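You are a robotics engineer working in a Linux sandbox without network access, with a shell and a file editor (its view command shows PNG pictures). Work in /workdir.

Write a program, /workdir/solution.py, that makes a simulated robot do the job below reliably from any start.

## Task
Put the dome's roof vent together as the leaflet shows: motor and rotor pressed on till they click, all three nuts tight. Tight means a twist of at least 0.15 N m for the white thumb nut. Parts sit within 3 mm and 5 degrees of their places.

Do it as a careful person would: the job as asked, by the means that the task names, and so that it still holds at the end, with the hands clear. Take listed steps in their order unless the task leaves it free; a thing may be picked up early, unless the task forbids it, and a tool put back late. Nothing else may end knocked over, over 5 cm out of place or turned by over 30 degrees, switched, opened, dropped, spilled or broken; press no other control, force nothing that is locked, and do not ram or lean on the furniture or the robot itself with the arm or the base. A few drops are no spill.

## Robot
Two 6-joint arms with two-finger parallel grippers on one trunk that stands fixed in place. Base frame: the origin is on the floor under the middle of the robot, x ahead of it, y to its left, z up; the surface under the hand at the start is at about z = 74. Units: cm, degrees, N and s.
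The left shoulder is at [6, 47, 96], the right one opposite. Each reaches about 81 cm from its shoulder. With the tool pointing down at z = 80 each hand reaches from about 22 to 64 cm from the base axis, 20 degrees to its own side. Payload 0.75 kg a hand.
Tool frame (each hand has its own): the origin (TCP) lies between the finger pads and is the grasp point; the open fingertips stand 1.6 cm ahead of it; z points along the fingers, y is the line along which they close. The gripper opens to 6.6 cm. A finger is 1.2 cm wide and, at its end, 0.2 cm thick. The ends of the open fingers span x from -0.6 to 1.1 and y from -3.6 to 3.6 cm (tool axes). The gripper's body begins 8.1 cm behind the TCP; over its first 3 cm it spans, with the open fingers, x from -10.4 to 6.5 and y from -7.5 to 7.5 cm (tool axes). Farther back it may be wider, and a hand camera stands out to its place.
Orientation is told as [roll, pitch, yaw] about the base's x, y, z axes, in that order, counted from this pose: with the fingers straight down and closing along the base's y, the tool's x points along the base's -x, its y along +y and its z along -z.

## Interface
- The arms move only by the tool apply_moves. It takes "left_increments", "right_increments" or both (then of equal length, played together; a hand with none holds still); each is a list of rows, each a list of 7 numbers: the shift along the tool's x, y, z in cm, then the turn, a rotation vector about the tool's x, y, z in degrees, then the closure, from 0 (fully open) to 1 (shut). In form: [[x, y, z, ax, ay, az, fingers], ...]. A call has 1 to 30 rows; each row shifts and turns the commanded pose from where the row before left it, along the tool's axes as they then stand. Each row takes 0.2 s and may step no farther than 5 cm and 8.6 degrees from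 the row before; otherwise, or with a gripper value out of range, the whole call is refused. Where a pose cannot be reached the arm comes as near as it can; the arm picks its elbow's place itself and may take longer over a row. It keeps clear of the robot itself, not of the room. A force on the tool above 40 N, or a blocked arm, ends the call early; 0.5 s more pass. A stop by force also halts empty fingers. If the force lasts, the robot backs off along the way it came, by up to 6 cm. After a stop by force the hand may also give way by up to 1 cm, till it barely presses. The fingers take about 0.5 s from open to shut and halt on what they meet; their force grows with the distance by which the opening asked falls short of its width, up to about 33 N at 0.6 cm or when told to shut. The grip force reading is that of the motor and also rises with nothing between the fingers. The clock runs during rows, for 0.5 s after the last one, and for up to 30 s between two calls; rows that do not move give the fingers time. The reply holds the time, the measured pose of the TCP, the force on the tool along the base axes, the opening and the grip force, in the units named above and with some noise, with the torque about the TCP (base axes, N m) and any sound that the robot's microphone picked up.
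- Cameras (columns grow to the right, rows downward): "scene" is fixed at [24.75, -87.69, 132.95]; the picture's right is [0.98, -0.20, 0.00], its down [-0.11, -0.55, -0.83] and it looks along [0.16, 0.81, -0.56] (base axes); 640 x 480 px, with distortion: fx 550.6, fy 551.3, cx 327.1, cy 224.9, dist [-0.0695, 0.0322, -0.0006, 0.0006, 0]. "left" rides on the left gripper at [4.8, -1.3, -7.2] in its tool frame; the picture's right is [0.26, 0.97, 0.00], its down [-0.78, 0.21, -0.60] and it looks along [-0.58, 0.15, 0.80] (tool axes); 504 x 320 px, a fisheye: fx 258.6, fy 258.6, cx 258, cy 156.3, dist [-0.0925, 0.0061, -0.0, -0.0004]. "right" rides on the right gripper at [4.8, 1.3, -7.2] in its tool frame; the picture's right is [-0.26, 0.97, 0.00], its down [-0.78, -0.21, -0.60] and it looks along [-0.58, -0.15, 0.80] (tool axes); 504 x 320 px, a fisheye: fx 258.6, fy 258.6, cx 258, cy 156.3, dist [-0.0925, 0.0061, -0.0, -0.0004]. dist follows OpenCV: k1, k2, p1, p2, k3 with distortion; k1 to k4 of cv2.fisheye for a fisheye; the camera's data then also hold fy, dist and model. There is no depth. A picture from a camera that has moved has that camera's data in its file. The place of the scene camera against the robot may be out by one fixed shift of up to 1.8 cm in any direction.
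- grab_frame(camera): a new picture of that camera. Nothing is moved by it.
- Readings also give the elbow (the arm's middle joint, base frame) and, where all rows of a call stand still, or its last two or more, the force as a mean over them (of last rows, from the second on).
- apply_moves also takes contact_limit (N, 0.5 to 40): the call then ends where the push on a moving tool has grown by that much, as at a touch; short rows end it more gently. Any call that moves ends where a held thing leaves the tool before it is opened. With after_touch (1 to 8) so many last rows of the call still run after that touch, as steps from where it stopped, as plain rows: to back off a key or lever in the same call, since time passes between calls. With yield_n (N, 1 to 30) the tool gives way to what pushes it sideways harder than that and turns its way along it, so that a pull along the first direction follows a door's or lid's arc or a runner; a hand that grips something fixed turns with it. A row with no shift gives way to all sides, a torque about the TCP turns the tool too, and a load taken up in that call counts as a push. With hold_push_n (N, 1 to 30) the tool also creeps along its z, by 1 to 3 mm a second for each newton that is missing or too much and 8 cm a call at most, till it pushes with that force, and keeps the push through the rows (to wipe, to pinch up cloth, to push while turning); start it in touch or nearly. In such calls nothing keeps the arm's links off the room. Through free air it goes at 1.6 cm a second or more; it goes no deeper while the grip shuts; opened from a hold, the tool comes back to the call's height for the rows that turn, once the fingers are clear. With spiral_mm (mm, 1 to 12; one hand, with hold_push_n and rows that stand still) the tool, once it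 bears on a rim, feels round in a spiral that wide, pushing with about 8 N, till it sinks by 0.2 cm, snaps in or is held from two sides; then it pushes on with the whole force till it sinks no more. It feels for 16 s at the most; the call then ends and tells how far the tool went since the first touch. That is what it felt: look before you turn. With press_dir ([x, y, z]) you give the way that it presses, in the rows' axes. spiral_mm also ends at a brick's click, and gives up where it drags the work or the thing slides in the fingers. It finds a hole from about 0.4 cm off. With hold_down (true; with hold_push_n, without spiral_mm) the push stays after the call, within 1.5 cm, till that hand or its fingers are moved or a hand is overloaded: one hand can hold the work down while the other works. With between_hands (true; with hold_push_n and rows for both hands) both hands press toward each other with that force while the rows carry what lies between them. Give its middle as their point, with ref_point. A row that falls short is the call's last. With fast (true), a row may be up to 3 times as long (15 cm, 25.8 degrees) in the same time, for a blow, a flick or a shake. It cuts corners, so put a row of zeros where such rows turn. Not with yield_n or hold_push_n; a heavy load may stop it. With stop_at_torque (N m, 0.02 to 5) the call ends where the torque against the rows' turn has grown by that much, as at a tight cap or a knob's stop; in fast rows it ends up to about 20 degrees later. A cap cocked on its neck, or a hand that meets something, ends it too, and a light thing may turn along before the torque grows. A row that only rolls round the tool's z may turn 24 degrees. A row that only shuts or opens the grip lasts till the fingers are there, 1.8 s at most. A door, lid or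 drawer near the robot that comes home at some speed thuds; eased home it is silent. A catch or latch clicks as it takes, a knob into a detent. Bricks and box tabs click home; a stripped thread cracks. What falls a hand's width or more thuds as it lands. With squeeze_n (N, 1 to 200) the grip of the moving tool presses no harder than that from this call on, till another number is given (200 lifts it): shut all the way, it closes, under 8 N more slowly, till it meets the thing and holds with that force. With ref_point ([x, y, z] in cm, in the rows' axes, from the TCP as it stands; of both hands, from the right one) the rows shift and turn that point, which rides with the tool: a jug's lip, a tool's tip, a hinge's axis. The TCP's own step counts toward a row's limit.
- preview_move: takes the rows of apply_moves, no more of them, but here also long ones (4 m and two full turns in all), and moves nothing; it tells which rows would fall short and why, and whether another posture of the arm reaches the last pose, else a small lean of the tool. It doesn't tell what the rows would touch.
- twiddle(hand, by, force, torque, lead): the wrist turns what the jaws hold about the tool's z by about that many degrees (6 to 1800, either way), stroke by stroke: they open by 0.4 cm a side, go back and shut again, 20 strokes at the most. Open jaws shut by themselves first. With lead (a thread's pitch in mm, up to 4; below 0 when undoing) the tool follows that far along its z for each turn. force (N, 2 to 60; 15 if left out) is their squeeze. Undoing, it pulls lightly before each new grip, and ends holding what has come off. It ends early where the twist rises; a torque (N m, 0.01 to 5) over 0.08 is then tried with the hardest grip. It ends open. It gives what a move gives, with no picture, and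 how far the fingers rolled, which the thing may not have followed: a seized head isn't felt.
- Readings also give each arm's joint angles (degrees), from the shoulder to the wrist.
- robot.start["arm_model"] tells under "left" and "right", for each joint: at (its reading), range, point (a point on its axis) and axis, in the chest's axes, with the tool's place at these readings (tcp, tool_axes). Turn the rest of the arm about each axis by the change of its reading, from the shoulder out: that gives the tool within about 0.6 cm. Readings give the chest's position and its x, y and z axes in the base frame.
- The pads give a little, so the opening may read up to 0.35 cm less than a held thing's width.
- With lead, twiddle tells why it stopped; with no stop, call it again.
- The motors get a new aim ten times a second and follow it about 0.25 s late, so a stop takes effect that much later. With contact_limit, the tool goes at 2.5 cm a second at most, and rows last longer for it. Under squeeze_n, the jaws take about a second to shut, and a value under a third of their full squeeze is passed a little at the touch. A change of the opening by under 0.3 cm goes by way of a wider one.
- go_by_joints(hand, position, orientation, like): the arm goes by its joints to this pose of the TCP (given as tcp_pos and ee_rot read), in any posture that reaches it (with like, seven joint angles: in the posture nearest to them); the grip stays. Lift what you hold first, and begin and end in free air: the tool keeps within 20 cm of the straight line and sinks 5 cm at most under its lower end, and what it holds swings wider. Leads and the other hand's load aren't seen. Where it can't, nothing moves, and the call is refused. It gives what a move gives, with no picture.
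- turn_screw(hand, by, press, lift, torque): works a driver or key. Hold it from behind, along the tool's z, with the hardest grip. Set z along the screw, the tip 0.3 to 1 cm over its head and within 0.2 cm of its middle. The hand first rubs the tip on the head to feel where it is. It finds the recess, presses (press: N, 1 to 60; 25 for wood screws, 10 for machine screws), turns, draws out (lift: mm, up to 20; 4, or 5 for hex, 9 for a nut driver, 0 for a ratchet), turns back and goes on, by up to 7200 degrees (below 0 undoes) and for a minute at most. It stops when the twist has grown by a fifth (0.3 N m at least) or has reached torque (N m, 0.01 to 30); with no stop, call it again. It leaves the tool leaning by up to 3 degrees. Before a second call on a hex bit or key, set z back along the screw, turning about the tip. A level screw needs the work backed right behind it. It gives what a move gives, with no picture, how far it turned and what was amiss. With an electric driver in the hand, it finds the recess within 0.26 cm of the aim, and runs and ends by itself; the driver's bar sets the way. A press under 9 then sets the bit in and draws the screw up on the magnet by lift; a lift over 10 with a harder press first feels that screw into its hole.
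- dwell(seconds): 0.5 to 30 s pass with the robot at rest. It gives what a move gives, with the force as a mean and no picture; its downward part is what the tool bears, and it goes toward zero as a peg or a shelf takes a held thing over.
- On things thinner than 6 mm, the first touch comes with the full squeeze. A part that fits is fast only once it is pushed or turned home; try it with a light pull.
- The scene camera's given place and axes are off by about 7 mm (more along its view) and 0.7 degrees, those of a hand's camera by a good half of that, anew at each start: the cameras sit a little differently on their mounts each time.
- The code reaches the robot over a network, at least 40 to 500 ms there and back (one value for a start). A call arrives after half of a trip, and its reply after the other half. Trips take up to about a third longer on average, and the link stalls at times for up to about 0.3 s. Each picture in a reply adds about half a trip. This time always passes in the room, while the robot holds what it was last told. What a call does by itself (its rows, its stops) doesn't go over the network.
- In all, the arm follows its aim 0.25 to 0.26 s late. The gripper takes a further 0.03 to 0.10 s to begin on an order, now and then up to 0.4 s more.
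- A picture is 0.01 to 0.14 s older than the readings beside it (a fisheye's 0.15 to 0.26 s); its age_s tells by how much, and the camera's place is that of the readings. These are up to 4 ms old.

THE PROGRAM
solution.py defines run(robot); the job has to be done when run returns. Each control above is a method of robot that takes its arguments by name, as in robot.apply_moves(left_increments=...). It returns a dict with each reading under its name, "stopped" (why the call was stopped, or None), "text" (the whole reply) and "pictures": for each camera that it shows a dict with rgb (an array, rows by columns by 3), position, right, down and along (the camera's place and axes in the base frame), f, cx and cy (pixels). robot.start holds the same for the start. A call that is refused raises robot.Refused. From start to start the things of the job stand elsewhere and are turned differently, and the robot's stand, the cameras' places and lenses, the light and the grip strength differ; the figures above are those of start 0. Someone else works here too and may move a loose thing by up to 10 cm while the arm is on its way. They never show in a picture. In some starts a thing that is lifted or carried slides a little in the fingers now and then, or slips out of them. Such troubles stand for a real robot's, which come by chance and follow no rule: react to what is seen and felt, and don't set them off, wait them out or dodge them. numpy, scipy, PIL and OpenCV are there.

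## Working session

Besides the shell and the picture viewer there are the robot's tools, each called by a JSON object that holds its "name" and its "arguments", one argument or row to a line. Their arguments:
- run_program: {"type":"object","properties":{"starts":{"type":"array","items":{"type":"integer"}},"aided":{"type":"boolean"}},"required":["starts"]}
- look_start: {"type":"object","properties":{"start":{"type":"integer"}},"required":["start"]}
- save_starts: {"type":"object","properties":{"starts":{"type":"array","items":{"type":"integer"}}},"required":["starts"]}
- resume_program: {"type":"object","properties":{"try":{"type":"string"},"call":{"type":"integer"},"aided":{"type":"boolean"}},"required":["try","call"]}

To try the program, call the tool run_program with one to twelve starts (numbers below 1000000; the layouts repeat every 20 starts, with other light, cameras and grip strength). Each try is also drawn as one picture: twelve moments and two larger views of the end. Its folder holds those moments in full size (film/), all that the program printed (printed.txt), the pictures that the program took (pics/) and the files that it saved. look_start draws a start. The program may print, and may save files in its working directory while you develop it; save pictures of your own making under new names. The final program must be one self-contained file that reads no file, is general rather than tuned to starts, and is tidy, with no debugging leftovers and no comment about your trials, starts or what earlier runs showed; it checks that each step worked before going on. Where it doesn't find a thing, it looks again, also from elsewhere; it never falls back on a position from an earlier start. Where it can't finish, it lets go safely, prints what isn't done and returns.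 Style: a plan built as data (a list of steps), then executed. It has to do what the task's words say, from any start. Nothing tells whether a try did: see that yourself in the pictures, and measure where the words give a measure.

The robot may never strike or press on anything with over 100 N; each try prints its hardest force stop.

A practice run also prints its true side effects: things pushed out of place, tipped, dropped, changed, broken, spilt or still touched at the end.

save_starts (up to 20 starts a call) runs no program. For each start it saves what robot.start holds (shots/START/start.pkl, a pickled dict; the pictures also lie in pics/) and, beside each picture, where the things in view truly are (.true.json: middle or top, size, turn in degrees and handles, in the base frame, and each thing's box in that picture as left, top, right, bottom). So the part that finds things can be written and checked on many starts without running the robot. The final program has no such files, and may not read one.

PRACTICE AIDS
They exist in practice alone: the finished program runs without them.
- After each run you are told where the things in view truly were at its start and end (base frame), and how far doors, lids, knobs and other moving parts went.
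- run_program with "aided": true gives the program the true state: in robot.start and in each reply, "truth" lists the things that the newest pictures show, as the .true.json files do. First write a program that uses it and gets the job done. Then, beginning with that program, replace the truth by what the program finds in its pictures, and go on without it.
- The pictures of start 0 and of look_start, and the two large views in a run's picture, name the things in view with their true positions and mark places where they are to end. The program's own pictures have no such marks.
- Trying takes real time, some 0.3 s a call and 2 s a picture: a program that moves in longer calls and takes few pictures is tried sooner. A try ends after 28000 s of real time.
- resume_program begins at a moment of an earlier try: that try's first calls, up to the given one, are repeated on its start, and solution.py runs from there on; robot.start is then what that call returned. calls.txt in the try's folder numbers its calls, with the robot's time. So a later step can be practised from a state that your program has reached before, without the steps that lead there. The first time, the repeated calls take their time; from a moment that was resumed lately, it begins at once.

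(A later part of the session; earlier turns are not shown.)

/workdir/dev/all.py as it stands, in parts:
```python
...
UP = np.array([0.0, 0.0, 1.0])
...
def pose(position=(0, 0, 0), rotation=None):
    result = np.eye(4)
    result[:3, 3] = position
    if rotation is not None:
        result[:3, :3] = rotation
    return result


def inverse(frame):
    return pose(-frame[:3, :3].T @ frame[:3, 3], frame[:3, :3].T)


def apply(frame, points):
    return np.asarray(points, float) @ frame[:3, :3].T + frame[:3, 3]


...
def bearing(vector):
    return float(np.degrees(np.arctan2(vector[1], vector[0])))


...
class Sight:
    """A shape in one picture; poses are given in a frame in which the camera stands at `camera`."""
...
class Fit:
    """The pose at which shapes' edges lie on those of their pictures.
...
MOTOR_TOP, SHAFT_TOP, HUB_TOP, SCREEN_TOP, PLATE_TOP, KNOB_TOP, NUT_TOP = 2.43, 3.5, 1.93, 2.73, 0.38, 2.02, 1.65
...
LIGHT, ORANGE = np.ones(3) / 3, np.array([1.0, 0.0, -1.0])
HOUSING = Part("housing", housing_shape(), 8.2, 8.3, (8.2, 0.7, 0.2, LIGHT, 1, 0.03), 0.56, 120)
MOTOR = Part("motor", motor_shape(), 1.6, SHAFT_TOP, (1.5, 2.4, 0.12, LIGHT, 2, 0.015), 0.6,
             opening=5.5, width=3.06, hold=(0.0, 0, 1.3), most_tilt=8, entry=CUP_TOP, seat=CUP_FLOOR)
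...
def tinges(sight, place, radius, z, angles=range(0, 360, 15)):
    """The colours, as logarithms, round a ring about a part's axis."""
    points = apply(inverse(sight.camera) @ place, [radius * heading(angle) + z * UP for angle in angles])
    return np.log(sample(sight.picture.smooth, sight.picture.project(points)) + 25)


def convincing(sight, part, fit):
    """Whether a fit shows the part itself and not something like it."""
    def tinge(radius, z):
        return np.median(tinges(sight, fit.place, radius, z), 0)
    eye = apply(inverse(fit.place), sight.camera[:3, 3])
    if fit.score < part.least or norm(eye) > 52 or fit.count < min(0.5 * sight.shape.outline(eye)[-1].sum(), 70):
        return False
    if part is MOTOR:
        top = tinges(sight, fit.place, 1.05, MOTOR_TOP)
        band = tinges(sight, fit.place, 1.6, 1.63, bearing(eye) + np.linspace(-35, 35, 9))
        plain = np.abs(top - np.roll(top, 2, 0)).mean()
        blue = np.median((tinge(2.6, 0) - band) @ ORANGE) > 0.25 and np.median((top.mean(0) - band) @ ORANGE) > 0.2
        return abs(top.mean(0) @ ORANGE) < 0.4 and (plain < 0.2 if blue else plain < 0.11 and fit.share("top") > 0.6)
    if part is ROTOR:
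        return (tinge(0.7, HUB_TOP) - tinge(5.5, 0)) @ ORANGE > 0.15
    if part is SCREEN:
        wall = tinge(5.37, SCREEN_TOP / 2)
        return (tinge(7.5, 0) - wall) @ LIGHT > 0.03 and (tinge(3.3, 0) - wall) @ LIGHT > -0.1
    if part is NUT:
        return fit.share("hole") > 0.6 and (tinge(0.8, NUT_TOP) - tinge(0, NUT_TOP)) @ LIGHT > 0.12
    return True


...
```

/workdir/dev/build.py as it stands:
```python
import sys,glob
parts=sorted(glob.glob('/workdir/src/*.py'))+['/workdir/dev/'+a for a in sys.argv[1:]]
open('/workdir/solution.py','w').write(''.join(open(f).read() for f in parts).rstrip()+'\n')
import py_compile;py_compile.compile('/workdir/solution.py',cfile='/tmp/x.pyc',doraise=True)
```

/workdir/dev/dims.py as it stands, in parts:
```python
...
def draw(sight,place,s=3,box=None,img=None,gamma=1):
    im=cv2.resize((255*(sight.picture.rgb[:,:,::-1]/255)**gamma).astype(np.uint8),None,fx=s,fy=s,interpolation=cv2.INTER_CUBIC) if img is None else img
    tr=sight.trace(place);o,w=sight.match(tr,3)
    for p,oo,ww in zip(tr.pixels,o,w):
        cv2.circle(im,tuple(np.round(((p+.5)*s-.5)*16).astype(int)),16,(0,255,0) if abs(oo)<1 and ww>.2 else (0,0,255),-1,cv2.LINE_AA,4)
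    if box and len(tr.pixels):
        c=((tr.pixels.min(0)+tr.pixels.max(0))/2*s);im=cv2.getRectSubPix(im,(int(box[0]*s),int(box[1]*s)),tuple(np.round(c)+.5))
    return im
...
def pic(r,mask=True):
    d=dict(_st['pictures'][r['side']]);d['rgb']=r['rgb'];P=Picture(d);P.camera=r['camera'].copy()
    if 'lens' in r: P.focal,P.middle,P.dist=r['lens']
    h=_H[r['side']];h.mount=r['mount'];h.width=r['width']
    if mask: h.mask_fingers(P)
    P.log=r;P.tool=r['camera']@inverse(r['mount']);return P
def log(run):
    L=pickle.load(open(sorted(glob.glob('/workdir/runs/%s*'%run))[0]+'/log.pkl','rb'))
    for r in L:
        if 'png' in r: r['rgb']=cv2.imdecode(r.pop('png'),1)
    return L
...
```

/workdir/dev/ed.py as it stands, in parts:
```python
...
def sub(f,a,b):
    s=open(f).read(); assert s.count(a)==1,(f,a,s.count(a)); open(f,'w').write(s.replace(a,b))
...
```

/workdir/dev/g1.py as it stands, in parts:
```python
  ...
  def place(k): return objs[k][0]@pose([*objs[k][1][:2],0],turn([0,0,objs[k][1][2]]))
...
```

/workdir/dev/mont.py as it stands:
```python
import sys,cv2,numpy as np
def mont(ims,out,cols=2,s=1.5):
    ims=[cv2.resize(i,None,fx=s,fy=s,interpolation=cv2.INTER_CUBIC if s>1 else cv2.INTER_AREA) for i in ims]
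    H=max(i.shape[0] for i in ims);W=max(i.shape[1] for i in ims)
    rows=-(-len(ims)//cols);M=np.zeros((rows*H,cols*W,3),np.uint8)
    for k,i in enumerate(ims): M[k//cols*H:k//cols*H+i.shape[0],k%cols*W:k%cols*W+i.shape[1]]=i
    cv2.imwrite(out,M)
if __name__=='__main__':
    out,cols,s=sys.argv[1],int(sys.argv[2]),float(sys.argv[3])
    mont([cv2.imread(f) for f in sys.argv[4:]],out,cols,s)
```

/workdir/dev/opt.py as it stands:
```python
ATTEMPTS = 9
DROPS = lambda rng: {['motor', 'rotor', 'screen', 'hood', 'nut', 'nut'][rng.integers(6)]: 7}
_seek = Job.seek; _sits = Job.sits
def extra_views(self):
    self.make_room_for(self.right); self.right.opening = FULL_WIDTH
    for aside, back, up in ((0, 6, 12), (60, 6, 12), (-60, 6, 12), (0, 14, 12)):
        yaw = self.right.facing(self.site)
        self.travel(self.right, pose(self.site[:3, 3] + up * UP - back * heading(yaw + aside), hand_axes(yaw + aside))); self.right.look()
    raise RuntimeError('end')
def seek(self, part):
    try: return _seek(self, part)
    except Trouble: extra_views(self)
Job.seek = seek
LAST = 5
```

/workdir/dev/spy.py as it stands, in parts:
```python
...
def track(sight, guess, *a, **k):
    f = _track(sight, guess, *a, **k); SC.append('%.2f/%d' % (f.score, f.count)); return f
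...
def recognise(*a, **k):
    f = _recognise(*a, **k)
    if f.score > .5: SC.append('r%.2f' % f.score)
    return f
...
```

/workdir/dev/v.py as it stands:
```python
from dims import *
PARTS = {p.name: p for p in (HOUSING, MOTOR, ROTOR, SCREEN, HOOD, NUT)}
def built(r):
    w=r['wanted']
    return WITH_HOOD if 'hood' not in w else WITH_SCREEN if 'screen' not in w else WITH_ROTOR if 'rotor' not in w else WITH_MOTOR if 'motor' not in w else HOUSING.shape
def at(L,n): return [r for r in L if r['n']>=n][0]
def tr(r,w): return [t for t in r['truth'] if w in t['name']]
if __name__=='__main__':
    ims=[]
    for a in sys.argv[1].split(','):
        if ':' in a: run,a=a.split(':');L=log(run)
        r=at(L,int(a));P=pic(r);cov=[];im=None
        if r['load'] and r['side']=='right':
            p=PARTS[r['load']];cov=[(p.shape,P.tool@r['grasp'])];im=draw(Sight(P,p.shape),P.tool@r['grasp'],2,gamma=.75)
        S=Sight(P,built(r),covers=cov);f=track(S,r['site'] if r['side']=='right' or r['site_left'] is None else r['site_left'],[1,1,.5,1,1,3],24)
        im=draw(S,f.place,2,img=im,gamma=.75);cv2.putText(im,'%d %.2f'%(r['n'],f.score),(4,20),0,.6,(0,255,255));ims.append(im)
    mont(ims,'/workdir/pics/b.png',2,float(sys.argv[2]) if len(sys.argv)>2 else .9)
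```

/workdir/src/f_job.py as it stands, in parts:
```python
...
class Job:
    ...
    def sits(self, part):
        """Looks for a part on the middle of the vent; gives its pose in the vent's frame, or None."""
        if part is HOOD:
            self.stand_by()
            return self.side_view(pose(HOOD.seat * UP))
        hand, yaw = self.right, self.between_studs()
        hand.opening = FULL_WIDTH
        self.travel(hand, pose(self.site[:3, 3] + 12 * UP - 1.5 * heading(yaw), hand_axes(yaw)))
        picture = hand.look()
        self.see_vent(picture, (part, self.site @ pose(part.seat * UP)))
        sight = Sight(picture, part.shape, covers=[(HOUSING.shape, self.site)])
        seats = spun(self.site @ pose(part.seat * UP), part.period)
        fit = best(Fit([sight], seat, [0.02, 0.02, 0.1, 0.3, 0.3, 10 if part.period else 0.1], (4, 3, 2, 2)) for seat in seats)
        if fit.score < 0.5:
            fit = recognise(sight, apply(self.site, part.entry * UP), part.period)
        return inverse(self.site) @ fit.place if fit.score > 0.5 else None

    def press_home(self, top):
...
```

```bash
cd /workdir; ls runs | grep 041; grep -a DROP runs/041*/out.txt | cut -c1-200; echo; sed -n 1,60p runs/041_start149*/out.txt | cut -c1-200
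```

```text
041_start140
041_start141
041_start142
041_start143
041_start144
041_start145
041_start146
041_start147
041_start148
041_start149
041_start150
041_start151
runs/041_start140/out.txt:DROP nut 151 8/13 [29.5, 3.2, 74.8] t0 | [35.9, -13.9, 74.8] t0 | [34.9, -5.3, 74.8] t0
runs/041_start140/out.txt:DROP nut 171 5/12 [29.5, 3.2, 74.8] t0 | [35.9, -13.9, 74.8] t0 | [38.0, -10.0, 74.8] t0
runs/041_start140/out.txt:DROP nut 187 5/16 [33.5, -2.7, 74.8] t0 | [35.9, -13.9, 74.8] t0 | [38.0, -10.0, 74.8] t0
runs/041_start140/out.txt:DROP nut 209 4/10 [33.5, -2.7, 74.8] t0 | [37.7, -15.3, 74.8] t0 | [38.0, -10.0, 74.8] t0
runs/041_start140/out.txt:DROP nut 229 8/14 [38.5, -10.4, 76.6] t0 | [37.7, -15.3, 74.8] t0 | [38.0, -10.0, 74.8] t0
runs/041_start140/out.txt:DROP nut 247 3/9 [38.5, -10.3, 76.6] t0 | [37.7, -15.3, 74.8] t0 | [38.0, -9.9, 74.8] t0
runs/041_start140/out.txt:DROP nut 266 5/9 [38.6, -10.2, 76.6] t0 | [33.3, -17.8, 75.2] t90 | [38.1, -9.9, 74.8] t0
runs/041_start141/out.txt:DROP nut 185 7/13 [27.8, -2.6, 74.8] t0 | [35.4, -13.9, 74.8] t0 | [36.7, -2.0, 74.8] t0
runs/041_start141/out.txt:DROP nut 205 8/15 [36.1, -11.1, 74.8] t0 | [35.4, -13.9, 74.8] t0 | [36.7, -2.0, 74.8] t0
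runs/041_start141/out.txt:DROP nut 223 5/12 [36.1, -11.1, 74.8] t0 | [35.4, -13.9, 74.8] t0 | [39.6, -7.9, 74.8] t0
runs/041_start141/out.txt:DROP nut 240 5/10 [36.1, -11.1, 74.8] t0 | [38.8, -16.0, 74.8] t0 | [39.6, -7.9, 74.8] t0
runs/041_start141/out.txt:DROP nut 257 4/10 [39.6, -11.1, 75.2] t157 | [38.8, -16.0, 74.8] t0 | [39.6, -7.6, 74.8] t0
runs/041_start141/out.txt:DROP nut 291 2/10 [39.7, -11.1, 75.2] t160 | [38.6, -16.3, 74.8] t0 | [39.6, -7.6, 74.8] t0
runs/041_start141/out.txt:DROP nut 315 4/10 [39.6, -11.0, 75.2] t161 | [42.5, -7.2, 75.2] t90 | [39.4, -7.5, 74.8] t0
runs/041_start142/out.txt:DROP nut 158 4/12 [35.6, 9.3, 74.8] t0 | [30.3, 2.8, 74.8] t0 | [39.3, -11.1, 75.3] t153
runs/041_start142/out.txt:DROP nut 183 12/15 [35.6, 9.3, 74.8] t0 | [41.0, -13.1, 81.5] t0 | [39.3, -11.1, 75.3] t153
runs/041_start142/out.txt:DROP nut 221 8/15 [38.5, -6.3, 74.8] t0 | [41.0, -13.1, 81.5] t0 | [39.3, -11.1, 75.3] t153
runs/041_start142/out.txt:DROP nut 244 7/13 [41.8, -6.6, 75.4] t144 | [41.0, -13.3, 81.5] t0 | [39.3, -11.1, 75.3] t153
runs/041_start143/out.txt:DROP nut 181 9/15 [33.3, 9.0, 74.8] t0 | [37.1, -11.3, 74.8] t0 | [35.1, -1.1, 74.8] t0
runs/041_start143/out.txt:DROP nut 204 12/14 [33.3, 9.0, 74.8] t0 | [37.1, -11.3, 74.8] t0 | [43.9, -17.9, 81.5] t0
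runs/041_start143/out.txt:DROP nut 245 6/16 [35.5, -5.2, 74.8] t0 | [37.1, -11.3, 74.8] t0 | [43.9, -17.9, 81.5] t0
runs/041_start143/out.txt:DROP nut 267 7/11 [35.5, -5.2, 74.8] t0 | [41.6, -16.2, 81.5] t0 | [43.9, -17.9, 81.5] t0
runs/041_start143/out.txt:DROP nut 283 8/12 [41.2, -14.2, 81.5] t0 | [41.6, -16.5, 81.5] t0 | [43.9, -17.9, 81.5] t0
runs/041_start144/out.txt:DROP nut 154 5/12 [39.8, -1.0, 74.8] t0 | [32.0, 1.0, 74.8] t0 | [35.8, -9.9, 74.8] t0
runs/041_start144/out.txt:DROP nut 177 4/15 [39.8, -1.0, 74.8] t0 | [33.7, -1.9, 74.8] t0 | [35.8, -9.9, 74.8] t0
runs/041_start144/out.txt:DROP nut 198 4/12 [41.1, -4.4, 74.8] t0 | [33.7, -1.9, 74.8] t0 | [35.8, -9.9, 74.8] t0
runs/041_start144/out.txt:DROP nut 221 4/11 [41.1, -4.4, 74.8] t0 | [33.7, -1.9, 74.8] t0 | [38.0, -12.2, 74.8] t0
runs/041_start144/out.txt:DROP nut 237 7/14 [41.1, -4.4, 74.8] t0 | [38.1, -8.6, 74.8] t0 | [38.0, -12.2, 74.8] t0
runs/041_start144/out.txt:DROP nut 252 14/18 [44.0, -15.9, 81.5] t0 | [38.1, -8.6, 74.8] t0 | [38.0, -12.2, 74.8] t0
runs/041_start144/out.txt:DROP nut 272 5/10 [44.1, -15.6, 81.5] t0 | [38.2, -7.9, 74.8] t0 | [-16.2, -30.7, 1.2] t90
runs/041_start145/out.txt:DROP hood 112 5/14 [50.4, 5.2, 75.0] t0
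runs/041_start145/out.txt:DROP hood 139 5/13 [50.1, 3.2, 75.0] t0
runs/041_start145/out.txt:DROP hood 187 10/14 [51.5, -0.9, 76.7] t12
runs/041_start146/out.txt:DROP rotor 60 6/15 [38.4, -26.9, 75.0] t0
runs/041_start146/out.txt:DROP rotor 85 7/11 [34.3, -27.4, 75.0] t180
runs/041_start147/out.txt:DROP nut 173 9/15 [35.0, 8.1, 74.8] t0 | [37.6, -9.6, 74.8] t0 | [37.0, -1.9, 74.8] t0
runs/041_start147/out.txt:DROP nut 194 9/13 [37.6, -9.6, 74.8] t0 | [41.8, -12.7, 81.5] t0
runs/041_start147/out.txt:DROP nut 234 10/15 [36.0, -0.6, 74.9] t180 | [38.0, -9.7, 74.8] t0 | [41.8, -12.7, 81.5] t0
runs/041_start147/out.txt:DROP nut 255 4/13 [36.0, -0.6, 74.9] t180 | [38.3, -10.3, 74.8] t0 | [41.8, -12.7, 81.5] t0
runs/041_start147/out.txt:DROP nut 275 7/13 [36.0, -0.6, 74.9] t180 | [23.6, -56.1, 1.2] t90 | [41.8, -12.7, 81.5] t0
runs/041_start148/out.txt:DROP nut 165 5/13 [37.3, 13.5, 74.8] t0 | [31.2, 1.3, 74.8] t0 | [33.7, -9.8, 74.8] t0
runs/041_start148/out.txt:DROP nut 191 9/15 [37.3, 13.5, 74.8] t0 | [38.3, -8.9, 74.8] t0 | [33.7, -9.8, 74.8] t0
runs/041_start148/out.txt:DROP nut 234 11/16 [36.1, -11.7, 75.1] t62 | [38.3, -8.9, 74.8] t0 | [33.7, -9.8, 74.8] t0
runs/041_start148/out.txt:DROP nut 257 5/11 [36.3, -13.2, 75.2] t90 | [38.4, -8.8, 74.8] t0 | [29.8, -10.1, 75.1] t61
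runs/041_start148/out.txt:DROP nut 281 3/14 [36.3, -13.2, 75.2] t90 | [38.6, -3.8, 74.9] t180 | [29.8, -10.1, 75.1] t61
runs/041_start150/out.txt:DROP nut 140 5/12 [29.6, 6.0, 74.8] t0 | [34.3, 0.5, 74.8] t0 | [35.5, -10.2, 74.8] t0
runs/041_start150/out.txt:DROP nut 158 3/14 [29.6, 6.0, 74.8] t0 | [34.7, -0.5, 74.8] t0 | [35.5, -10.2, 74.8] t0
runs/041_start150/out.txt:DROP nut 201 5/15 [34.8, -5.6, 74.8] t0 | [34.7, -0.5, 74.8] t0 | [35.5, -10.2, 74.8] t0
runs/041_start150/out.txt:DROP nut 229 3/10 [34.8, -5.6, 74.8] t0 | [34.7, -0.5, 74.8] t0 | [36.2, -10.7, 74.8] t0
runs/041_start150/out.txt:DROP nut 249 6/12 [38.8, -10.0, 75.1] t62 | [34.7, -0.5, 74.8] t0 | [36.2, -10.7, 74.8] t0
runs/041_start150/out.txt:DROP nut 264 11/15 [38.8, -10.0, 75.1] t62 | [40.7, -11.0, 81.5] t0 | [36.2, -10.7, 74.8] t0
runs/041_start150/out.txt:DROP nut 288 5/10 [38.8, -10.0, 75.1] t62 | [40.7, -11.0, 81.5] t0 | [38.5, -13.1, 74.8] t0
runs/041_start151/out.txt:DROP rotor 49 5/14 [38.0, -25.7, 75.0] t0
runs/041_start151/out.txt:DROP rotor 73 4/11 [39.6, -23.7, 75.0] t0
runs/041_start151/out.txt:DROP rotor 93 9/11 [47.3, -14.6, 79.6] t21

[(True, array([ 4.66,  1.58, -7.52])), (True, array([ 4.78, -1.4 , -7.79]))]
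CHECK 0 0 t 0 real 0 lag [-0.2 -1.7 -0.4 -0.3 -0.4 -0.3  0.2  0.2  0.6  0.3  0.3  0.3]
== find the housing and the parts
   5 overlook True 0.86/389  TRUE [48.2, -14.2, 77.8] y-90 t0 b[ 0.1  0.1 -2.7  0.4]
   7 notice  s[ 53.  -33.4] r[ 38. -37.] m[ 32.6 -21.6] n[32.8  0.3] n[ 28.5 -12.6]   
   9 notice  h[50.8  5.9] s[ 53.5 -33.3] r[ 38.5 -36.8] m[ 32.9 -21.4] n[ 28.9 -12.5] n[33.3  0.5]   
   11 notice  h[50.8  5.9] s[ 52.6 -33.4] r[ 37.6 -37.1] m[ 32.  -21.6] n[ 28.  -12.6] n[32.3  0.2]   
   13 notice  h[50.8  5.9] m[ 32.  -21.6] n[ 28.  -12.6] s[ 52.7 -33.7] r[ 37.9 -37.4] n[32.5 -0. ] n[36.2 10.9]   
CHECK 1 13 t 27.3 real 56 lag [-0.3 -1.1 -0.6 -0.  -0.4 -0.5  0.1  0.8  0.4  0.6  0.3  0.1]
== press the motor into its cup till it clicks
> 13 27.3 take right motor [ 32.03 -21.6   74.06] y-0.0 t[-0.  0.]
   22 take True r0.74 r0.53 r0.73 r0.59 r0.60 r0.56 0.87/105 0.88/103 0.88/78 G [0.6  0.02 2.91] [-0.2 -0.3] TRUE [32.5, -21.4, 75.8] y-112 t0 | [48.2, -14.2, 77.8] y-90 t0 
   ! 23 40.3 apply_moves {'stopped': 'stopped in row 9 (right hand): the held thing left the tool; the commanded pose is now the measured one'}
press the motor into its cup till it clicks: the motor left the fingers
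> 23 40.3 recover
   26 overlook True 0.87/269  TRUE [48.2, -14.2, 77.8] y-90 t0 b[-0.   0.  -2.8  0.4]
   28 sits [ 0.59 -0.58  1.13] y119.0 t[-0.1  0.1] 0.84/324 r0.65  TRUE [34.5, -17.9, 75.7] y-126 t0 | [48.2, -14.2, 77.8] y-90 t0 
> 28 44.5 take right motor [ 47.71 -15.07  75.17] y-0.0 t[0.2 0. ]
   42 take RAISED r0.57 r0.60 r0.55 r0.57 r0.50 0.54/106 0.50/104  TRUE [34.5, -17.9, 75.7] y-126 t0 | [48.0, -14.0, 77.8] y-90 t0 
press the motor into its cup till it clicks: the fingers did not close on the motor
> 42 57.4 recover
> 42 57.4 let_go right 5
   47 overlook True 0.86/364  TRUE [47.9, -14.0, 77.8] y-90 t0 b[ 0.1 -0.  -2.8  0.3]
   49 sits [ 0.61 -0.58  1.36] y119.2 t[-0.1  0.1] 0.82/344 r0.60  TRUE [34.5, -17.9, 75.7] y-126 t0 | [47.9, -14.0, 77.8] y-90 t0 
> 49 64.6 take right motor [ 47.46 -14.82  75.36] y-0.0 t[0.1 0. ]
   58 take RAISED r0.58 r0.62 r0.54 r0.51 r0.51 0.58/106 0.50/106  TRUE [34.5, -17.9, 75.7] y-126 t0 | [47.9, -13.9, 77.8] y-90 t0 
press the motor into its cup till it clicks: the fingers did not close on the motor
> 58 73.6 recover
> 58 73.6 let_go right 5
   63 overlook True 0.87/365  TRUE [47.9, -13.9, 77.8] y-90 t0 b[ 0.1 -0.  -2.8  0.4]
   65 sits [ 0.63 -0.58  1.38] y119.3 t[-0.1  0.1] 0.82/344 r0.64  TRUE [34.5, -17.9, 75.7] y-126 t0 | [47.9, -13.9, 77.8] y-90 t0 
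> 65 80.7 take right motor [ 47.4  -14.74  75.4 ] y-0.0 t[0.1 0. ]
   77 take RAISED r0.61 r0.60 r0.54 r0.52 r0.50 r0.52 0.55/106 0.53/106 0.50/105  TRUE [34.5, -17.9, 75.7] y-126 t0 | [47.9, -13.9, 77.8] y-90 t0 
press the motor into its cup till it clicks: the fingers did not close on the motor
> 77 91.0 recover
> 77 91.0 let_go right 5
   82 overlook True 0.86/309  TRUE [47.9, -13.9, 77.8] y-90 t0 b[ 0.1 -0.1 -2.7  0.3]
   84 sits [ 0.63 -0.59  1.41] y119.3 t[-0.2  0.1] 0.82/343 r0.61  TRUE [34.5, -17.9, 75.7] y-126 t0 | [47.9, -13.9, 77.8] y-90 t0 
> 84 97.7 take right motor [ 47.41 -14.7   75.4 ] y-0.0 t[0.1 0. ]
   91 take RAISED r0.57 r0.61 r0.56 r0.56 r0.54 0.58/106 0.53/105  TRUE [34.5, -17.9, 75.7] y-126 t0 | [47.9, -13.8, 77.8] y-90 t0 
press the motor into its cup till it clicks: the fingers did not close on the motor
> 91 105.1 recover
> 91 105.1 let_go right 5
   96 overlook True 0.84/368  TRUE [47.9, -13.8, 77.8] y-91 t0 b[ 0.1 -0.1 -2.8  0.3]
   98 sits [ 0.64 -0.59  1.39] y119.5 t[-0.1  0.1] 0.82/341 r0.58  TRUE [34.5, -17.9, 75.7] y-126 t0 | [47.9, -13.8, 77.8] y-91 t0 
> 98 112.3 take right motor [ 47.38 -14.71  75.4 ] y-0.0 t[0.1 0.1]
   106 take RAISED r0.57 r0.64 r0.54 0.60/104 0.52/105  TRUE [34.5, -17.9, 75.7] y-126 t0 | [47.7, -13.7, 77.8] y-91 t0 
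press the motor into its cup till it clicks: the fingers did not close on the motor
> 106 120.4 recover
> 106 120.4 let_go right 5
   111 overlook True 0.86/365  TRUE [47.7, -13.7, 77.8] y-91 t0 b[ 0.1 -0.1 -2.8  0.3]
   113 sits [ 0.49 -0.68  2.06] y119.6 t[-0.1 -0.1] 0.83/343 r0.63  TRUE [34.5, -17.9, 75.7] y-126 t0 | [47.7, -13.7, 77.8] y-91 t0 
> 113 127.5 take right motor [ 47.18 -14.39  76.06] y0.0 t[-0.1  0.1]
   120 take RAISED r0.62 r0.64 r0.58 r0.55 0.55/105 0.52/105  TRUE [34.5, -17.9, 75.7] y-126 t0 | [47.7, -13.7, 77.8] y-91 t0 
press the motor into its cup till it clicks: the fingers did not close on the motor
> 120 134.0 recover
> 120 134.0 let_go right 5
   125 overlook True 0.86/310  TRUE [47.7, -13.7, 77.8] y-91 t0 b[ 0.1 -0.1 -2.7  0.3]
   127 sits [ 0.59 -0.61  1.33] y119.6 t[-0.1  0.1] 0.82/343 r0.64  TRUE [34.5, -17.9, 75.7] y-126 t0 | [47.7, -13.7, 77.8] y-91 t0 
> 127 140.7 take right motor [ 47.21 -14.49  75.33] y0.0 t[0.1 0. ]
```

```bash
cd /workdir; grep -a -l "left the tool" runs/*/out.txt | while read f; do grep -a -m3 -A1 "! .*left the tool" $f | grep -v '^--' | paste - - | sed -E "s/apply_moves.*in (row [0-9]+).*\}/\1/" | cut -c1-150 | sed "s|^|$(basename $(dirname $f)) |"; done; ls runs | wc -l; ls runs | sed 's/.*start//' | sort -n | uniq | wc -l
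```

```text
015_start1    ! 192 205.2 row 4	LOST
022_start0    ! 18 27.4 row 8	press the motor into its cup till it clicks: the motor left the fingers
023_start0    ! 107 128.6 row 8	set the hood on the studs: the hood left the fingers
030_start44    ! 317 544.1 row 9	-0.01 [-0.01, 0.04, 0.01] L -0.1 R 82.62 16.0 [-1.5, -2.0, 0.0] 0.0 dwell 0.03 -124.0 -18.0 [80.6, 82.3] None
038_start101    ! 21 27.9 row 8	press the motor into its cup till it clicks: the motor left the fingers
038_start110    ! 47 73.8 row 1	press the rotor onto the shaft till it clicks: the right hand was stopped (stopped in row 1 (right hand): the held thing left the t
040_start115    ! 19 32.1 row 9	press the motor into its cup till it clicks: the motor left the fingers
041_start149    ! 23 40.3 row 9	press the motor into its cup till it clicks: the motor left the fingers
91
46
```

```bash
cd /workdir; for r in 022_start0 023_start0 038_start101 038_start110 040_start115 041_start149; do echo "== $r"; grep -a -m1 -B3 -A6 "! .*left the tool" runs/$r/out.txt | sed -E 's/ r?0\.[0-9]{2}(\/[0-9]+)?//g' | cut -c1-190; done; grep -a -B1 -A1 "left the tool" runs/041_start149/moves.txt runs/040_start115/moves.txt runs/038_start101/moves.txt runs/038_start110/moves.txt| cut -c1-220
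```

```text
== 022_start0
> 9 15.6 take right motor [ 29.27 -17.47  74.01] y0.0 t[-0. -0.]
   11 notice [[ 29.64 -17.42  74.13] y-0.0 t[-0. -0.]]   
   17 take  G [0.26 2.85] [ 0.  -0.1] TRUE [29.8, -17.8, 75.8] y-105 t0 | [48.2, -14.2, 77.8] y-90 t0 
   ! 18 27.4 apply_moves {'stopped': 'stopped in row 8 (right hand): the held thing left the tool; the commanded pose is now the measured one'}
press the motor into its cup till it clicks: the motor left the fingers
> 18 27.4 recover
> 18 27.4 let_go right 5
   23 overlook True  TRUE [48.2, -14.2, 77.8] y-90 t0 b[-0.  -0.1  2.6 -0.9]
   25 notice [[ 36.38 -30.81  74.06] y-19.3 t[-0.  0.], [30.04  3.86 73.93] y-0.0 t[-0.  0.], [28.93 -8.35 73.8 ] y0.0 t[-0. -0.]]   
   27 notice [[50.64  5.82 74.03] y-1.2 t[-0. -0.], [ 51.41 -35.67  73.3 ] y-0.0 t[-0. -0.], [ 35.83 -30.85  73.87] y-19.2 t[-0. -0.], [28.31 -8.48 73.88] y-0.0 t[ 0. -0.], [34.57 -4.9  73.9
== 023_start0
> 93 111.0 take right hood [50.7   5.87 74.05] y-1.6 t[-0. -0.]
   95 notice [[50.09  6.6  73.85] y-0.8 t[ 0. -0.]]   
   106 take  G [0.95 2.17] [-31.9  -0.9] TRUE [50.6, 5.7, 75.0] y-90 t0 | [48.1, -14.3, 77.8] y-90 t0 
   ! 107 128.6 apply_moves {'stopped': 'stopped in row 8 (right hand): the held thing left the tool; the commanded pose is now the measured one'}
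set the hood on the studs: the hood left the fingers
> 107 128.6 recover
   109 overlook True  TRUE [48.1, -14.3, 77.8] y-90 t0 b[ 0.1 -0.2  2.3 -0.3]
   111 notice [[29.78  3.23 73.93] y0.0 t[-0.  0.], [28.71 -8.89 73.88] y-0.0 t[-0.  0.]]   
   113 notice [[50.33  4.93 73.84] y-4.2 t[0. 0.], [28.32 -8.92 73.94] y0.0 t[ 0. -0.], [29.39  3.32 73.89] y0.0 t[ 0. -0.], [34.57 -5.33 73.9 ] y-0.0 t[-0.  0.]]   
> 113 137.8 take right hood [50.33  4.93 73.84] y-4.2 t[0. 0.]
== 038_start101
== press the motor into its cup till it clicks
> 9 14.2 take right motor [ 29.24 -19.2   74.19] y-0.0 t[ 0. -0.]
   20 take True G [ 0.5  -0.02  2.7 ] [-0.9  0.7] TRUE [30.2, -18.8, 75.8] y-105 t0 | [48.2, -14.2, 77.8] y-90 t0 
   ! 21 27.9 apply_moves {'stopped': 'stopped in row 8 (right hand): the held thing left the tool; the commanded pose is now the measured one'}
press the motor into its cup till it clicks: the motor left the fingers
> 21 27.9 recover
> 21 27.9 let_go right 5
   26 overlook True  TRUE [48.2, -14.2, 77.8] y-90 t0 b[-0.1 -0.  -1.2 -0.2]
   28 sits [ -0.57  1.17] y124.8 t[-0.1  0.1]  TRUE [30.0, -18.5, 75.7] y-110 t0 | [48.2, -14.2, 77.8] y-90 t0 
> 28 34.6 take right motor [ 47.74 -14.85  75.16] y0.0 t[0.1 0. ]
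== 038_start110
press the rotor onto the shaft till it clicks: the rotor left the fingers
> 46 72.7 recover
> 46 72.7 let_go right 5
   ! 47 73.8 apply_moves {'stopped': 'stopped in row 1 (right hand): the held thing left the tool; the commanded pose is now the measured one'}
press the rotor onto the shaft till it clicks: the right hand was stopped (stopped in row 1 (right hand): the held thing left the tool; the commanded pose is now the measured one)
> 47 73.8 recover
> 47 73.8 let_go right 5
   52 overlook True  TRUE [47.7, -12.8, 77.8] y-88 t0 b[ 0.  -0.1  2.4 -0.3]
   54 sits   TRUE [49.2, -13.4, 78.4] y-127 t42 | [47.7, -12.8, 77.8] y-88 t0 
   56 notice  h[50.8  5.6] s[ 51.9 -35.9] n[30.4  6.5] n[32.1 -6.5] n[34.9  0.7]   
== 040_start115
== press the motor into its cup till it clicks
> 9 16.9 take right motor [ 29.45 -17.33  74.2 ] y0.0 t[-0.  0.]
   18 take True G [0.41 3.06] [-0.5 -0.2] TRUE [28.8, -17.7, 75.8] y-101 t0 | [48.2, -14.2, 77.8] y-90 t0 
   ! 19 32.1 apply_moves {'stopped': 'stopped in row 9 (right hand): the held thing left the tool; the commanded pose is now the measured one'}
press the motor into its cup till it clicks: the motor left the fingers
> 19 32.1 recover
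> 19 32.1 let_go right 5
   24 overlook RAISED   TRUE [48.2, -14.2, 77.8] y-90 t0 b[-0.  -0.1  2.2 -1.3]
Traceback (most recent call last):
  File "solution.py", line 1671, in run
== 041_start149
== press the motor into its cup till it clicks
> 13 27.3 take right motor [ 32.03 -21.6   74.06] y-0.0 t[-0.  0.]
   22 take True G [0.6  2.91] [-0.2 -0.3] TRUE [32.5, -21.4, 75.8] y-112 t0 | [48.2, -14.2, 77.8] y-90 t0 
   ! 23 40.3 apply_moves {'stopped': 'stopped in row 9 (right hand): the held thing left the tool; the commanded pose is now the measured one'}
press the motor into its cup till it clicks: the motor left the fingers
> 23 40.3 recover
   26 overlook True  TRUE [48.2, -14.2, 77.8] y-90 t0 b[-0.   0.  -2.8  0.4]
   28 sits [ -0.58  1.13] y119.0 t[-0.1  0.1]  TRUE [34.5, -17.9, 75.7] y-126 t0 | [48.2, -14.2, 77.8] y-90 t0 
> 28 44.5 take right motor [ 47.71 -15.07  75.17] y-0.0 t[0.2 0. ]
   42 take RAISED  TRUE [34.5, -17.9, 75.7] y-126 t0 | [48.0, -14.0, 77.8] y-90 t0 
runs/041_start149/moves.txt-21 37.7 fetch/take/grip r ents=1 [32.87, -20.72, 76.93] [1.6, -0.5, 42.4] F [-5.8, -4.4, 2.6] T [0.12, -0.05, -0.01] w 3.06 32.6 
runs/041_start149/moves.txt:23 40.3 set_on/travel/move r ents=12 [40.9, -17.03, 86.17] [1.8, 1.3, 36.2] F [5.8, 6.0, -1.5] T [-0.12, 0.05, -0.02] w 0.0 24.2 {'stopped': 'stopped in row 9 (right hand): the held thing left
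runs/041_start149/moves.txt-24 41.9 overlook/travel/move r ents=5 [44.41, -16.18, 91.38] [3.3, -2.2, 37.2] F [-3.9, -3.7, -1.2] T [-0.04, -0.02, 0.01] w 0.0 23.8 
--
runs/040_start115/moves.txt-17 29.2 fetch/take/grip r ents=1 [29.27, -17.82, 77.06] [-1.2, 1.2, 53.1] F [-3.4, -3.7, 2.6] T [-0.16, 0.1, 0.02] w 3.04 33.1 
runs/040_start115/moves.txt:19 32.1 set_on/travel/move r ents=13 [37.08, -16.38, 84.95] [-2.1, 1.1, 45.5] F [3.9, 2.9, 1.7] T [-0.12, 0.17, -0.06] w 0.0 25.5 {'stopped': 'stopped in row 9 (right hand): the held thing lef
runs/040_start115/moves.txt-20 33.1 let_go/bear/move r ents=1 [36.99, -16.33, 84.92] [-1.8, 1.0, 45.5] F [3.1, 4.6, 0.5] T [-0.17, 0.13, -0.01] w 0.0 25.3 
--
runs/038_start101/moves.txt-19 25.7 fetch/take/grip r ents=1 [30.49, -18.77, 76.64] [1.2, -0.6, 48.9] F [1.8, 0.6, -0.6] T [-0.12, 0.07, 0.01] w 3.08 25.8 
runs/038_start101/moves.txt:21 27.9 set_on/travel/move r ents=13 [35.86, -17.45, 84.96] [1.3, -1.2, 41.9] F [1.9, 1.6, 2.0] T [-0.08, 0.12, -0.02] w 0.0 20.2 {'stopped': 'stopped in row 8 (right hand): the held thing lef
runs/038_start101/moves.txt-22 28.7 let_go/bear/move r ents=1 [35.66, -17.46, 84.69] [1.3, -1.3, 42.1] F [3.7, 4.0, 0.3] T [-0.13, 0.15, -0.01] w 0.0 20.3 
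--
runs/038_start110/moves.txt-46 72.7 set_on/travel/move r ents=14 [48.11, -12.94, 85.8] [-2.1, 0.9, 31.1] F [-9.3, -6.9, -0.2] T [-0.08, 0.19, 0.03] w 0.0 18.7 
runs/038_start110/moves.txt:47 73.8 let_go/bear/move r ents=1 [48.12, -12.93, 85.77] [-2.1, 0.9, 31.1] F [-2.2, -0.8, -0.5] T [0.15, -0.06, -0.02] w 0.0 18.1 {'stopped': 'stopped in row 1 (right hand): the held thing lef
runs/038_start110/moves.txt-48 75.0 let_go/bear/move r ents=1 [48.14, -12.89, 85.76] [-2.0, 0.8, 31.1] F [8.3, 7.2, 0.0] T [-0.19, 0.11, 0.02] w 0.0 18.5 
```

```bash
cd /workdir; ls runs/041_start149; cat runs/041_start149/printed.txt | tail -20 | cut -c1-400
```

```text
calls.txt
ck0.pkl
ck1.pkl
film
film.png
log.pkl
moves.txt
out.txt
pics
printed.txt
solution.py
press the motor into its cup till it clicks: the fingers did not close on the motor
Not done: press the motor into its cup till it clicks; press the rotor onto the shaft till it clicks; set the screen on its ledge;
 real 360 cpu 21
```

```bash
cd /workdir/dev; cat common.py | head -30; cat > t31.py <<'E'
from v import *
import os
ims=[];rows=[]
for run in sorted(glob.glob('/workdir/runs/04[01]_*')):
    run=os.path.basename(run)
    L=log(run)
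    k=0
    for r in L:
        if r['where'][-1]=='sits' and 'motor' in r['wanted'] and k<2:
            k+=1
            P=pic(r);S=Sight(P,HOUSING.shape,covers=[(MOTOR.cover,r['site']@pose(MOTOR.seat*UP))]);site=track(S,r['site'],[1,1,.5,1,1,4],24).place
            S=Sight(P,MOTOR.shape,covers=[(HOUSING.shape,site)])
            f=Fit([S],site@pose(MOTOR.seat*UP),[0.02,0.02,0.1,0.3,0.3,.1],(4,3,2,2));g=recognise(S,apply(site,MOTOR.entry*UP),0)
            print(run,r['n'],tr(r,'motor')[0]['centre'] if tr(r,'motor') else None,'%.2f %.2f'%(f.score,g.score),convincing(S,MOTOR,f),convincing(S,MOTOR,g))
            if len(ims)<6 or '149' in run: ims.append(draw(S,f.place,3,box=(110,110)))
mont(ims,'/workdir/pics/b.png',4,1)
E
python3 t31.py
```

```text
import sys,pickle,glob,json
sys.path.insert(0,'/workdir/dev')
from mont import mont
import numpy as np
np.set_printoptions(precision=3,suppress=True,linewidth=170)
exec(compile(''.join(open(f).read() for f in sorted(glob.glob('/workdir/src/*.py'))),'/workdir/dev/all.py','exec'))
open('/workdir/dev/all.py','w').write(''.join(open(f).read() for f in sorted(glob.glob('/workdir/src/*.py'))))
040_start101 43 [48.1, -14.3, 76.5] 0.53 0.76 False True
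040_start105 35 [48.2, -14.2, 76.5] 0.69 0.83 True True
040_start111 38 [49.2, -13.1, 76.5] 0.69 0.85 True True
040_start123 61 [48.3, -14.1, 76.5] 0.71 0.83 True True
040_start124 41 [48.2, -14.2, 76.5] 0.60 0.77 False True
040_start127 50 [48.2, -14.2, 76.5] 0.67 0.86 True True
040_start133 34 [48.3, -13.6, 76.5] 0.60 0.81 True True
040_start136 57 [48.2, -14.2, 76.5] 0.76 0.86 True True
040_start137 37 [48.2, -14.2, 76.5] 0.56 0.74 False True
040_start138 86 [47.2, -14.0, 76.5] 0.65 0.78 True True
040_start139 37 [48.2, -14.2, 76.5] 0.70 0.86 False True
041_start140 43 [48.0, -14.3, 76.5] 0.72 0.84 True True
041_start141 58 [48.2, -14.2, 76.5] 0.68 0.85 True True
041_start142 45 [47.9, -12.7, 76.5] 0.57 0.78 False True
041_start143 54 [48.2, -14.2, 76.5] 0.57 0.78 False True
041_start144 33 [48.2, -14.2, 76.5] 0.67 0.83 True True
041_start145 37 [48.3, -14.1, 76.5] 0.68 0.86 False True
041_start146 46 [47.8, -13.4, 76.5] 0.66 0.85 True True
041_start147 59 [48.2, -14.2, 76.5] 0.62 0.84 False True
041_start148 38 [47.9, -13.0, 76.5] 0.67 0.83 True True
041_start149 28 [34.5, -17.9, 75.7] 0.27 0.65 False True
041_start149 49 [34.5, -17.9, 75.7] 0.32 0.61 False True
041_start150 40 [47.8, -12.8, 76.5] 0.75 0.85 True True
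041_start151 37 [49.2, -13.1, 76.5] 0.61 0.79 True True
```

View /workdir/pics/b.png

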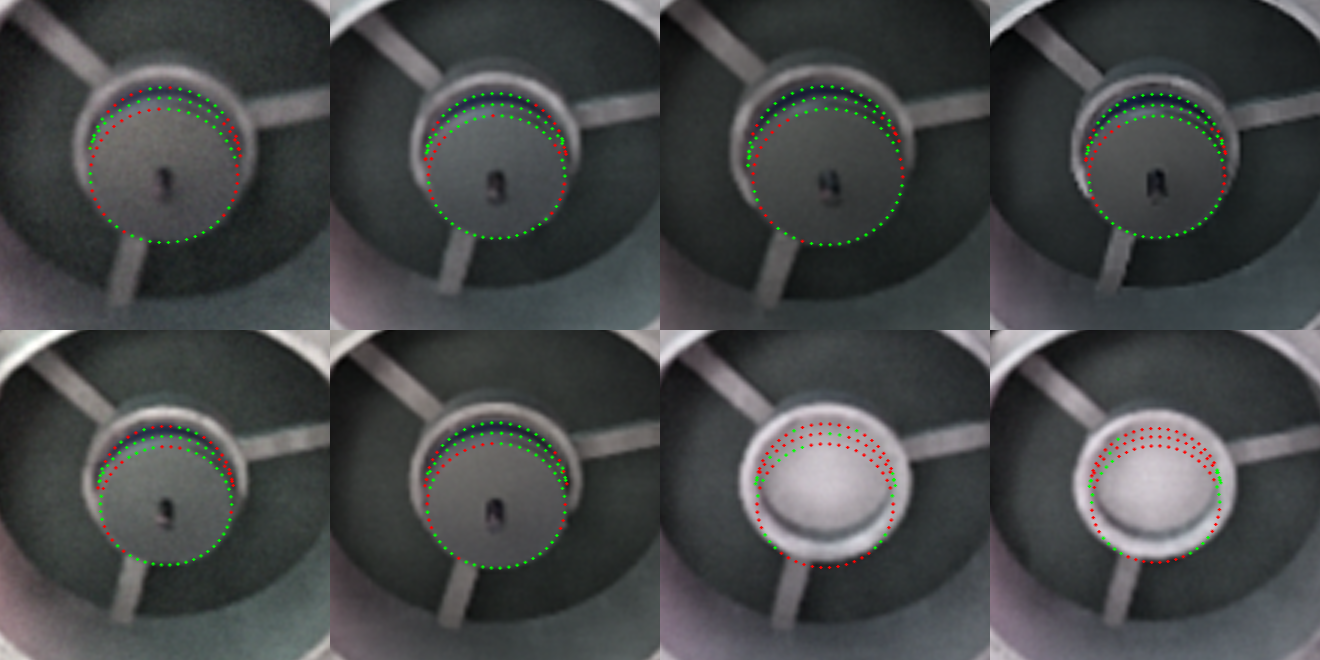

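```bash
cd /workdir/dev; cat > t31.py <<'E'
from v import *
import os
def cues(S,f):
    eye=apply(inverse(f.place),S.camera[:3,3])
    top=tinges(S,f.place,1.05,MOTOR_TOP).mean(0)
    band=tinges(S,f.place,1.6,1.63,bearing(eye)+np.linspace(-35,35,9))
    sh=np.concatenate([tinges(S,f.place,0.1,z) for z in (2.5,2.8,3.1)])
    return 'blue %.2f dark %.2f shaft %.2f'%(np.median((top-band)@ORANGE),np.median((top-band)@LIGHT),np.max((top-sh)@LIGHT))
for run in sorted(glob.glob('/workdir/runs/04[01]_*')+glob.glob('/workdir/runs/03[89]_*')):
    run=os.path.basename(run)
    L=log(run)
    k=0
    for r in L:
        if r['where'][-1]=='sits' and 'motor' in r['wanted'] and k<3:
            k+=1
            P=pic(r);S=Sight(P,HOUSING.shape,covers=[(MOTOR.cover,r['site']@pose(MOTOR.seat*UP))]);site=track(S,r['site'],[1,1,.5,1,1,4],24).place
            S=Sight(P,MOTOR.shape,covers=[(HOUSING.shape,site)])
            f=Fit([S],site@pose(MOTOR.seat*UP),[0.02,0.02,0.1,0.3,0.3,.1],(4,3,2,2));g=recognise(S,apply(site,MOTOR.entry*UP),0)
            print(run,r['n'],tr(r,'motor')[0]['centre'][2] if tr(r,'motor') else None,'%.2f %.2f'%(f.score,g.score),cues(S,f),'|',cues(S,g),(inverse(site)@f.place)[:3,3].round(2),(inverse(site)@g.place)[:3,3].round(2))
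E
python3 t31.py
```

```text
038_start100 39 76.5 0.55 0.78 blue 0.20 dark 0.38 shaft 0.57 | blue -0.06 dark 0.01 shaft 0.58 [ 0.   -0.01  0.8 ] [ 0.44 -0.39  1.92]
038_start101 28 75.7 0.30 0.61 blue -0.02 dark 0.07 shaft 0.07 | blue 0.05 dark 0.34 shaft -0.20 [ 0.01 -0.    0.73] [ 0.54 -0.57  1.17]
038_start101 46 75.7 0.33 0.61 blue -0.03 dark 0.07 shaft -0.00 | blue -0.01 dark -0.19 shaft -0.13 [ 0.01 -0.    0.75] [ 0.42 -0.63  2.  ]
038_start101 69 75.7 0.34 0.58 blue -0.03 dark 0.06 shaft 0.03 | blue 0.06 dark 0.33 shaft -0.19 [ 0.   -0.    0.75] [ 0.58 -0.57  1.33]
038_start102 40 76.5 0.58 0.78 blue 0.26 dark 0.41 shaft 0.54 | blue -0.07 dark -0.00 shaft 0.56 [ 0.   -0.01  0.78] [ 0.47 -0.39  1.97]
038_start105 38 76.5 0.58 0.80 blue 0.21 dark 0.31 shaft 0.72 | blue -0.02 dark -0.02 shaft 0.76 [ 0.01 -0.01  0.79] [ 0.45 -0.41  1.93]
038_start106 53 76.5 0.72 0.86 blue 0.27 dark 0.40 shaft 0.59 | blue -0.09 dark -0.07 shaft 0.60 [ 0.01 -0.01  0.78] [ 0.47 -0.39  1.95]
038_start108 38 76.5 0.63 0.80 blue 0.26 dark 0.34 shaft 0.57 | blue -0.02 dark -0.07 shaft 0.59 [ 0.   -0.01  0.81] [ 0.46 -0.35  1.94]
038_start109 71 76.5 0.55 0.72 blue 0.19 dark 0.39 shaft 0.66 | blue -0.02 dark 0.05 shaft 0.66 [ 0.   -0.01  0.81] [ 0.42 -0.38  1.92]
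038_start110 36 76.5 0.67 0.85 blue 0.21 dark 0.47 shaft 0.72 | blue -0.12 dark 0.13 shaft 0.69 [ 0.   -0.01  0.77] [ 0.4  -0.38  1.85]
038_start111 39 76.5 0.66 0.84 blue 0.26 dark 0.29 shaft 0.65 | blue -0.01 dark -0.00 shaft 0.66 [ 0.01 -0.01  0.76] [ 0.43 -0.31  1.8 ]
038_start112 40 76.5 0.68 0.79 blue 0.23 dark 0.40 shaft 0.56 | blue -0.08 dark 0.10 shaft 0.57 [ 0.   -0.01  0.79] [ 0.39 -0.36  1.85]
038_start114 47 76.5 0.50 0.73 blue 0.17 dark 0.36 shaft 0.58 | blue -0.05 dark 0.05 shaft 0.59 [ 0.   -0.01  0.81] [ 0.38 -0.33  1.84]
038_start115 44 76.5 0.73 0.86 blue 0.13 dark 0.43 shaft 0.51 | blue -0.14 dark -0.01 shaft 0.53 [ 0.01 -0.01  0.77] [ 0.43 -0.36  1.89]Traceback (most recent call last):
  File "/workdir/dev/t31.py", line 11, in <module>
    L=log(run)
  File "/workdir/dev/dims.py", line 45, in log
    L=pickle.load(open(sorted(glob.glob('/workdir/runs/%s*'%run))[0]+'/log.pkl','rb'))
                  ~~~~^^^^^^^^^^^^^^^^^^^^^^^^^^^^^^^^^^^^^^^^^^^^^^^^^^^^^^^^^^^^^^^
FileNotFoundError: [Errno 2] No such file or directory: '/workdir/runs/039_start111/log.pkl'
```

```bash
cd /workdir/dev; cp -r ../src src_v5; cat ed.py; python3 - <<'E'
from ed import *
sub(P,'''def convincing(sight''','''def shows_shaft(sight, place):
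    """Whether a dark shaft stands out from the top of a motor supposed to be at a place."""
    shaft = np.concatenate([tinges(sight, place, 0.1, z) for z in np.linspace(MOTOR_TOP, SHAFT_TOP, 4)[:-1]])
    return np.max((tinges(sight, place, 1.05, MOTOR_TOP).mean(0) - shaft) @ LIGHT) > 0.25


def convincing(sight''')
sub(J,'''        if fit.score < 0.5:
            fit = recognise(sight, apply(self.site, part.entry * UP), part.period)
        return inverse(self.site) @ fit.place if fit.score > 0.5 else None
''','''        least = 0.4 if part is MOTOR else 0.5
        if fit.score < least:
            fit = recognise(sight, apply(self.site, part.entry * UP), part.period)
        there = fit.score > least and (part is not MOTOR or shows_shaft(sight, fit.place))
        return inverse(self.site) @ fit.place if there else None
''')
E
cp opt.py opt_drop.py; echo "ATTEMPTS = 4" > opt.py; cd ..; python3 dev/build.py spy.py opt.py; python3 -c "import solution"
```

```text
P='/workdir/src/d_parts.py';H='/workdir/src/e_hand.py';J='/workdir/src/f_job.py';F='/workdir/src/c_fit.py';S='/workdir/dev/spy.py'
def sub(f,a,b):
    s=open(f).read(); assert s.count(a)==1,(f,a,s.count(a)); open(f,'w').write(s.replace(a,b))
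def between(f,a,b,new):
    s=open(f).read(); i=s.index(a); j=s.index(b,i); open(f,'w').write(s[:i]+new+s[j:])
```

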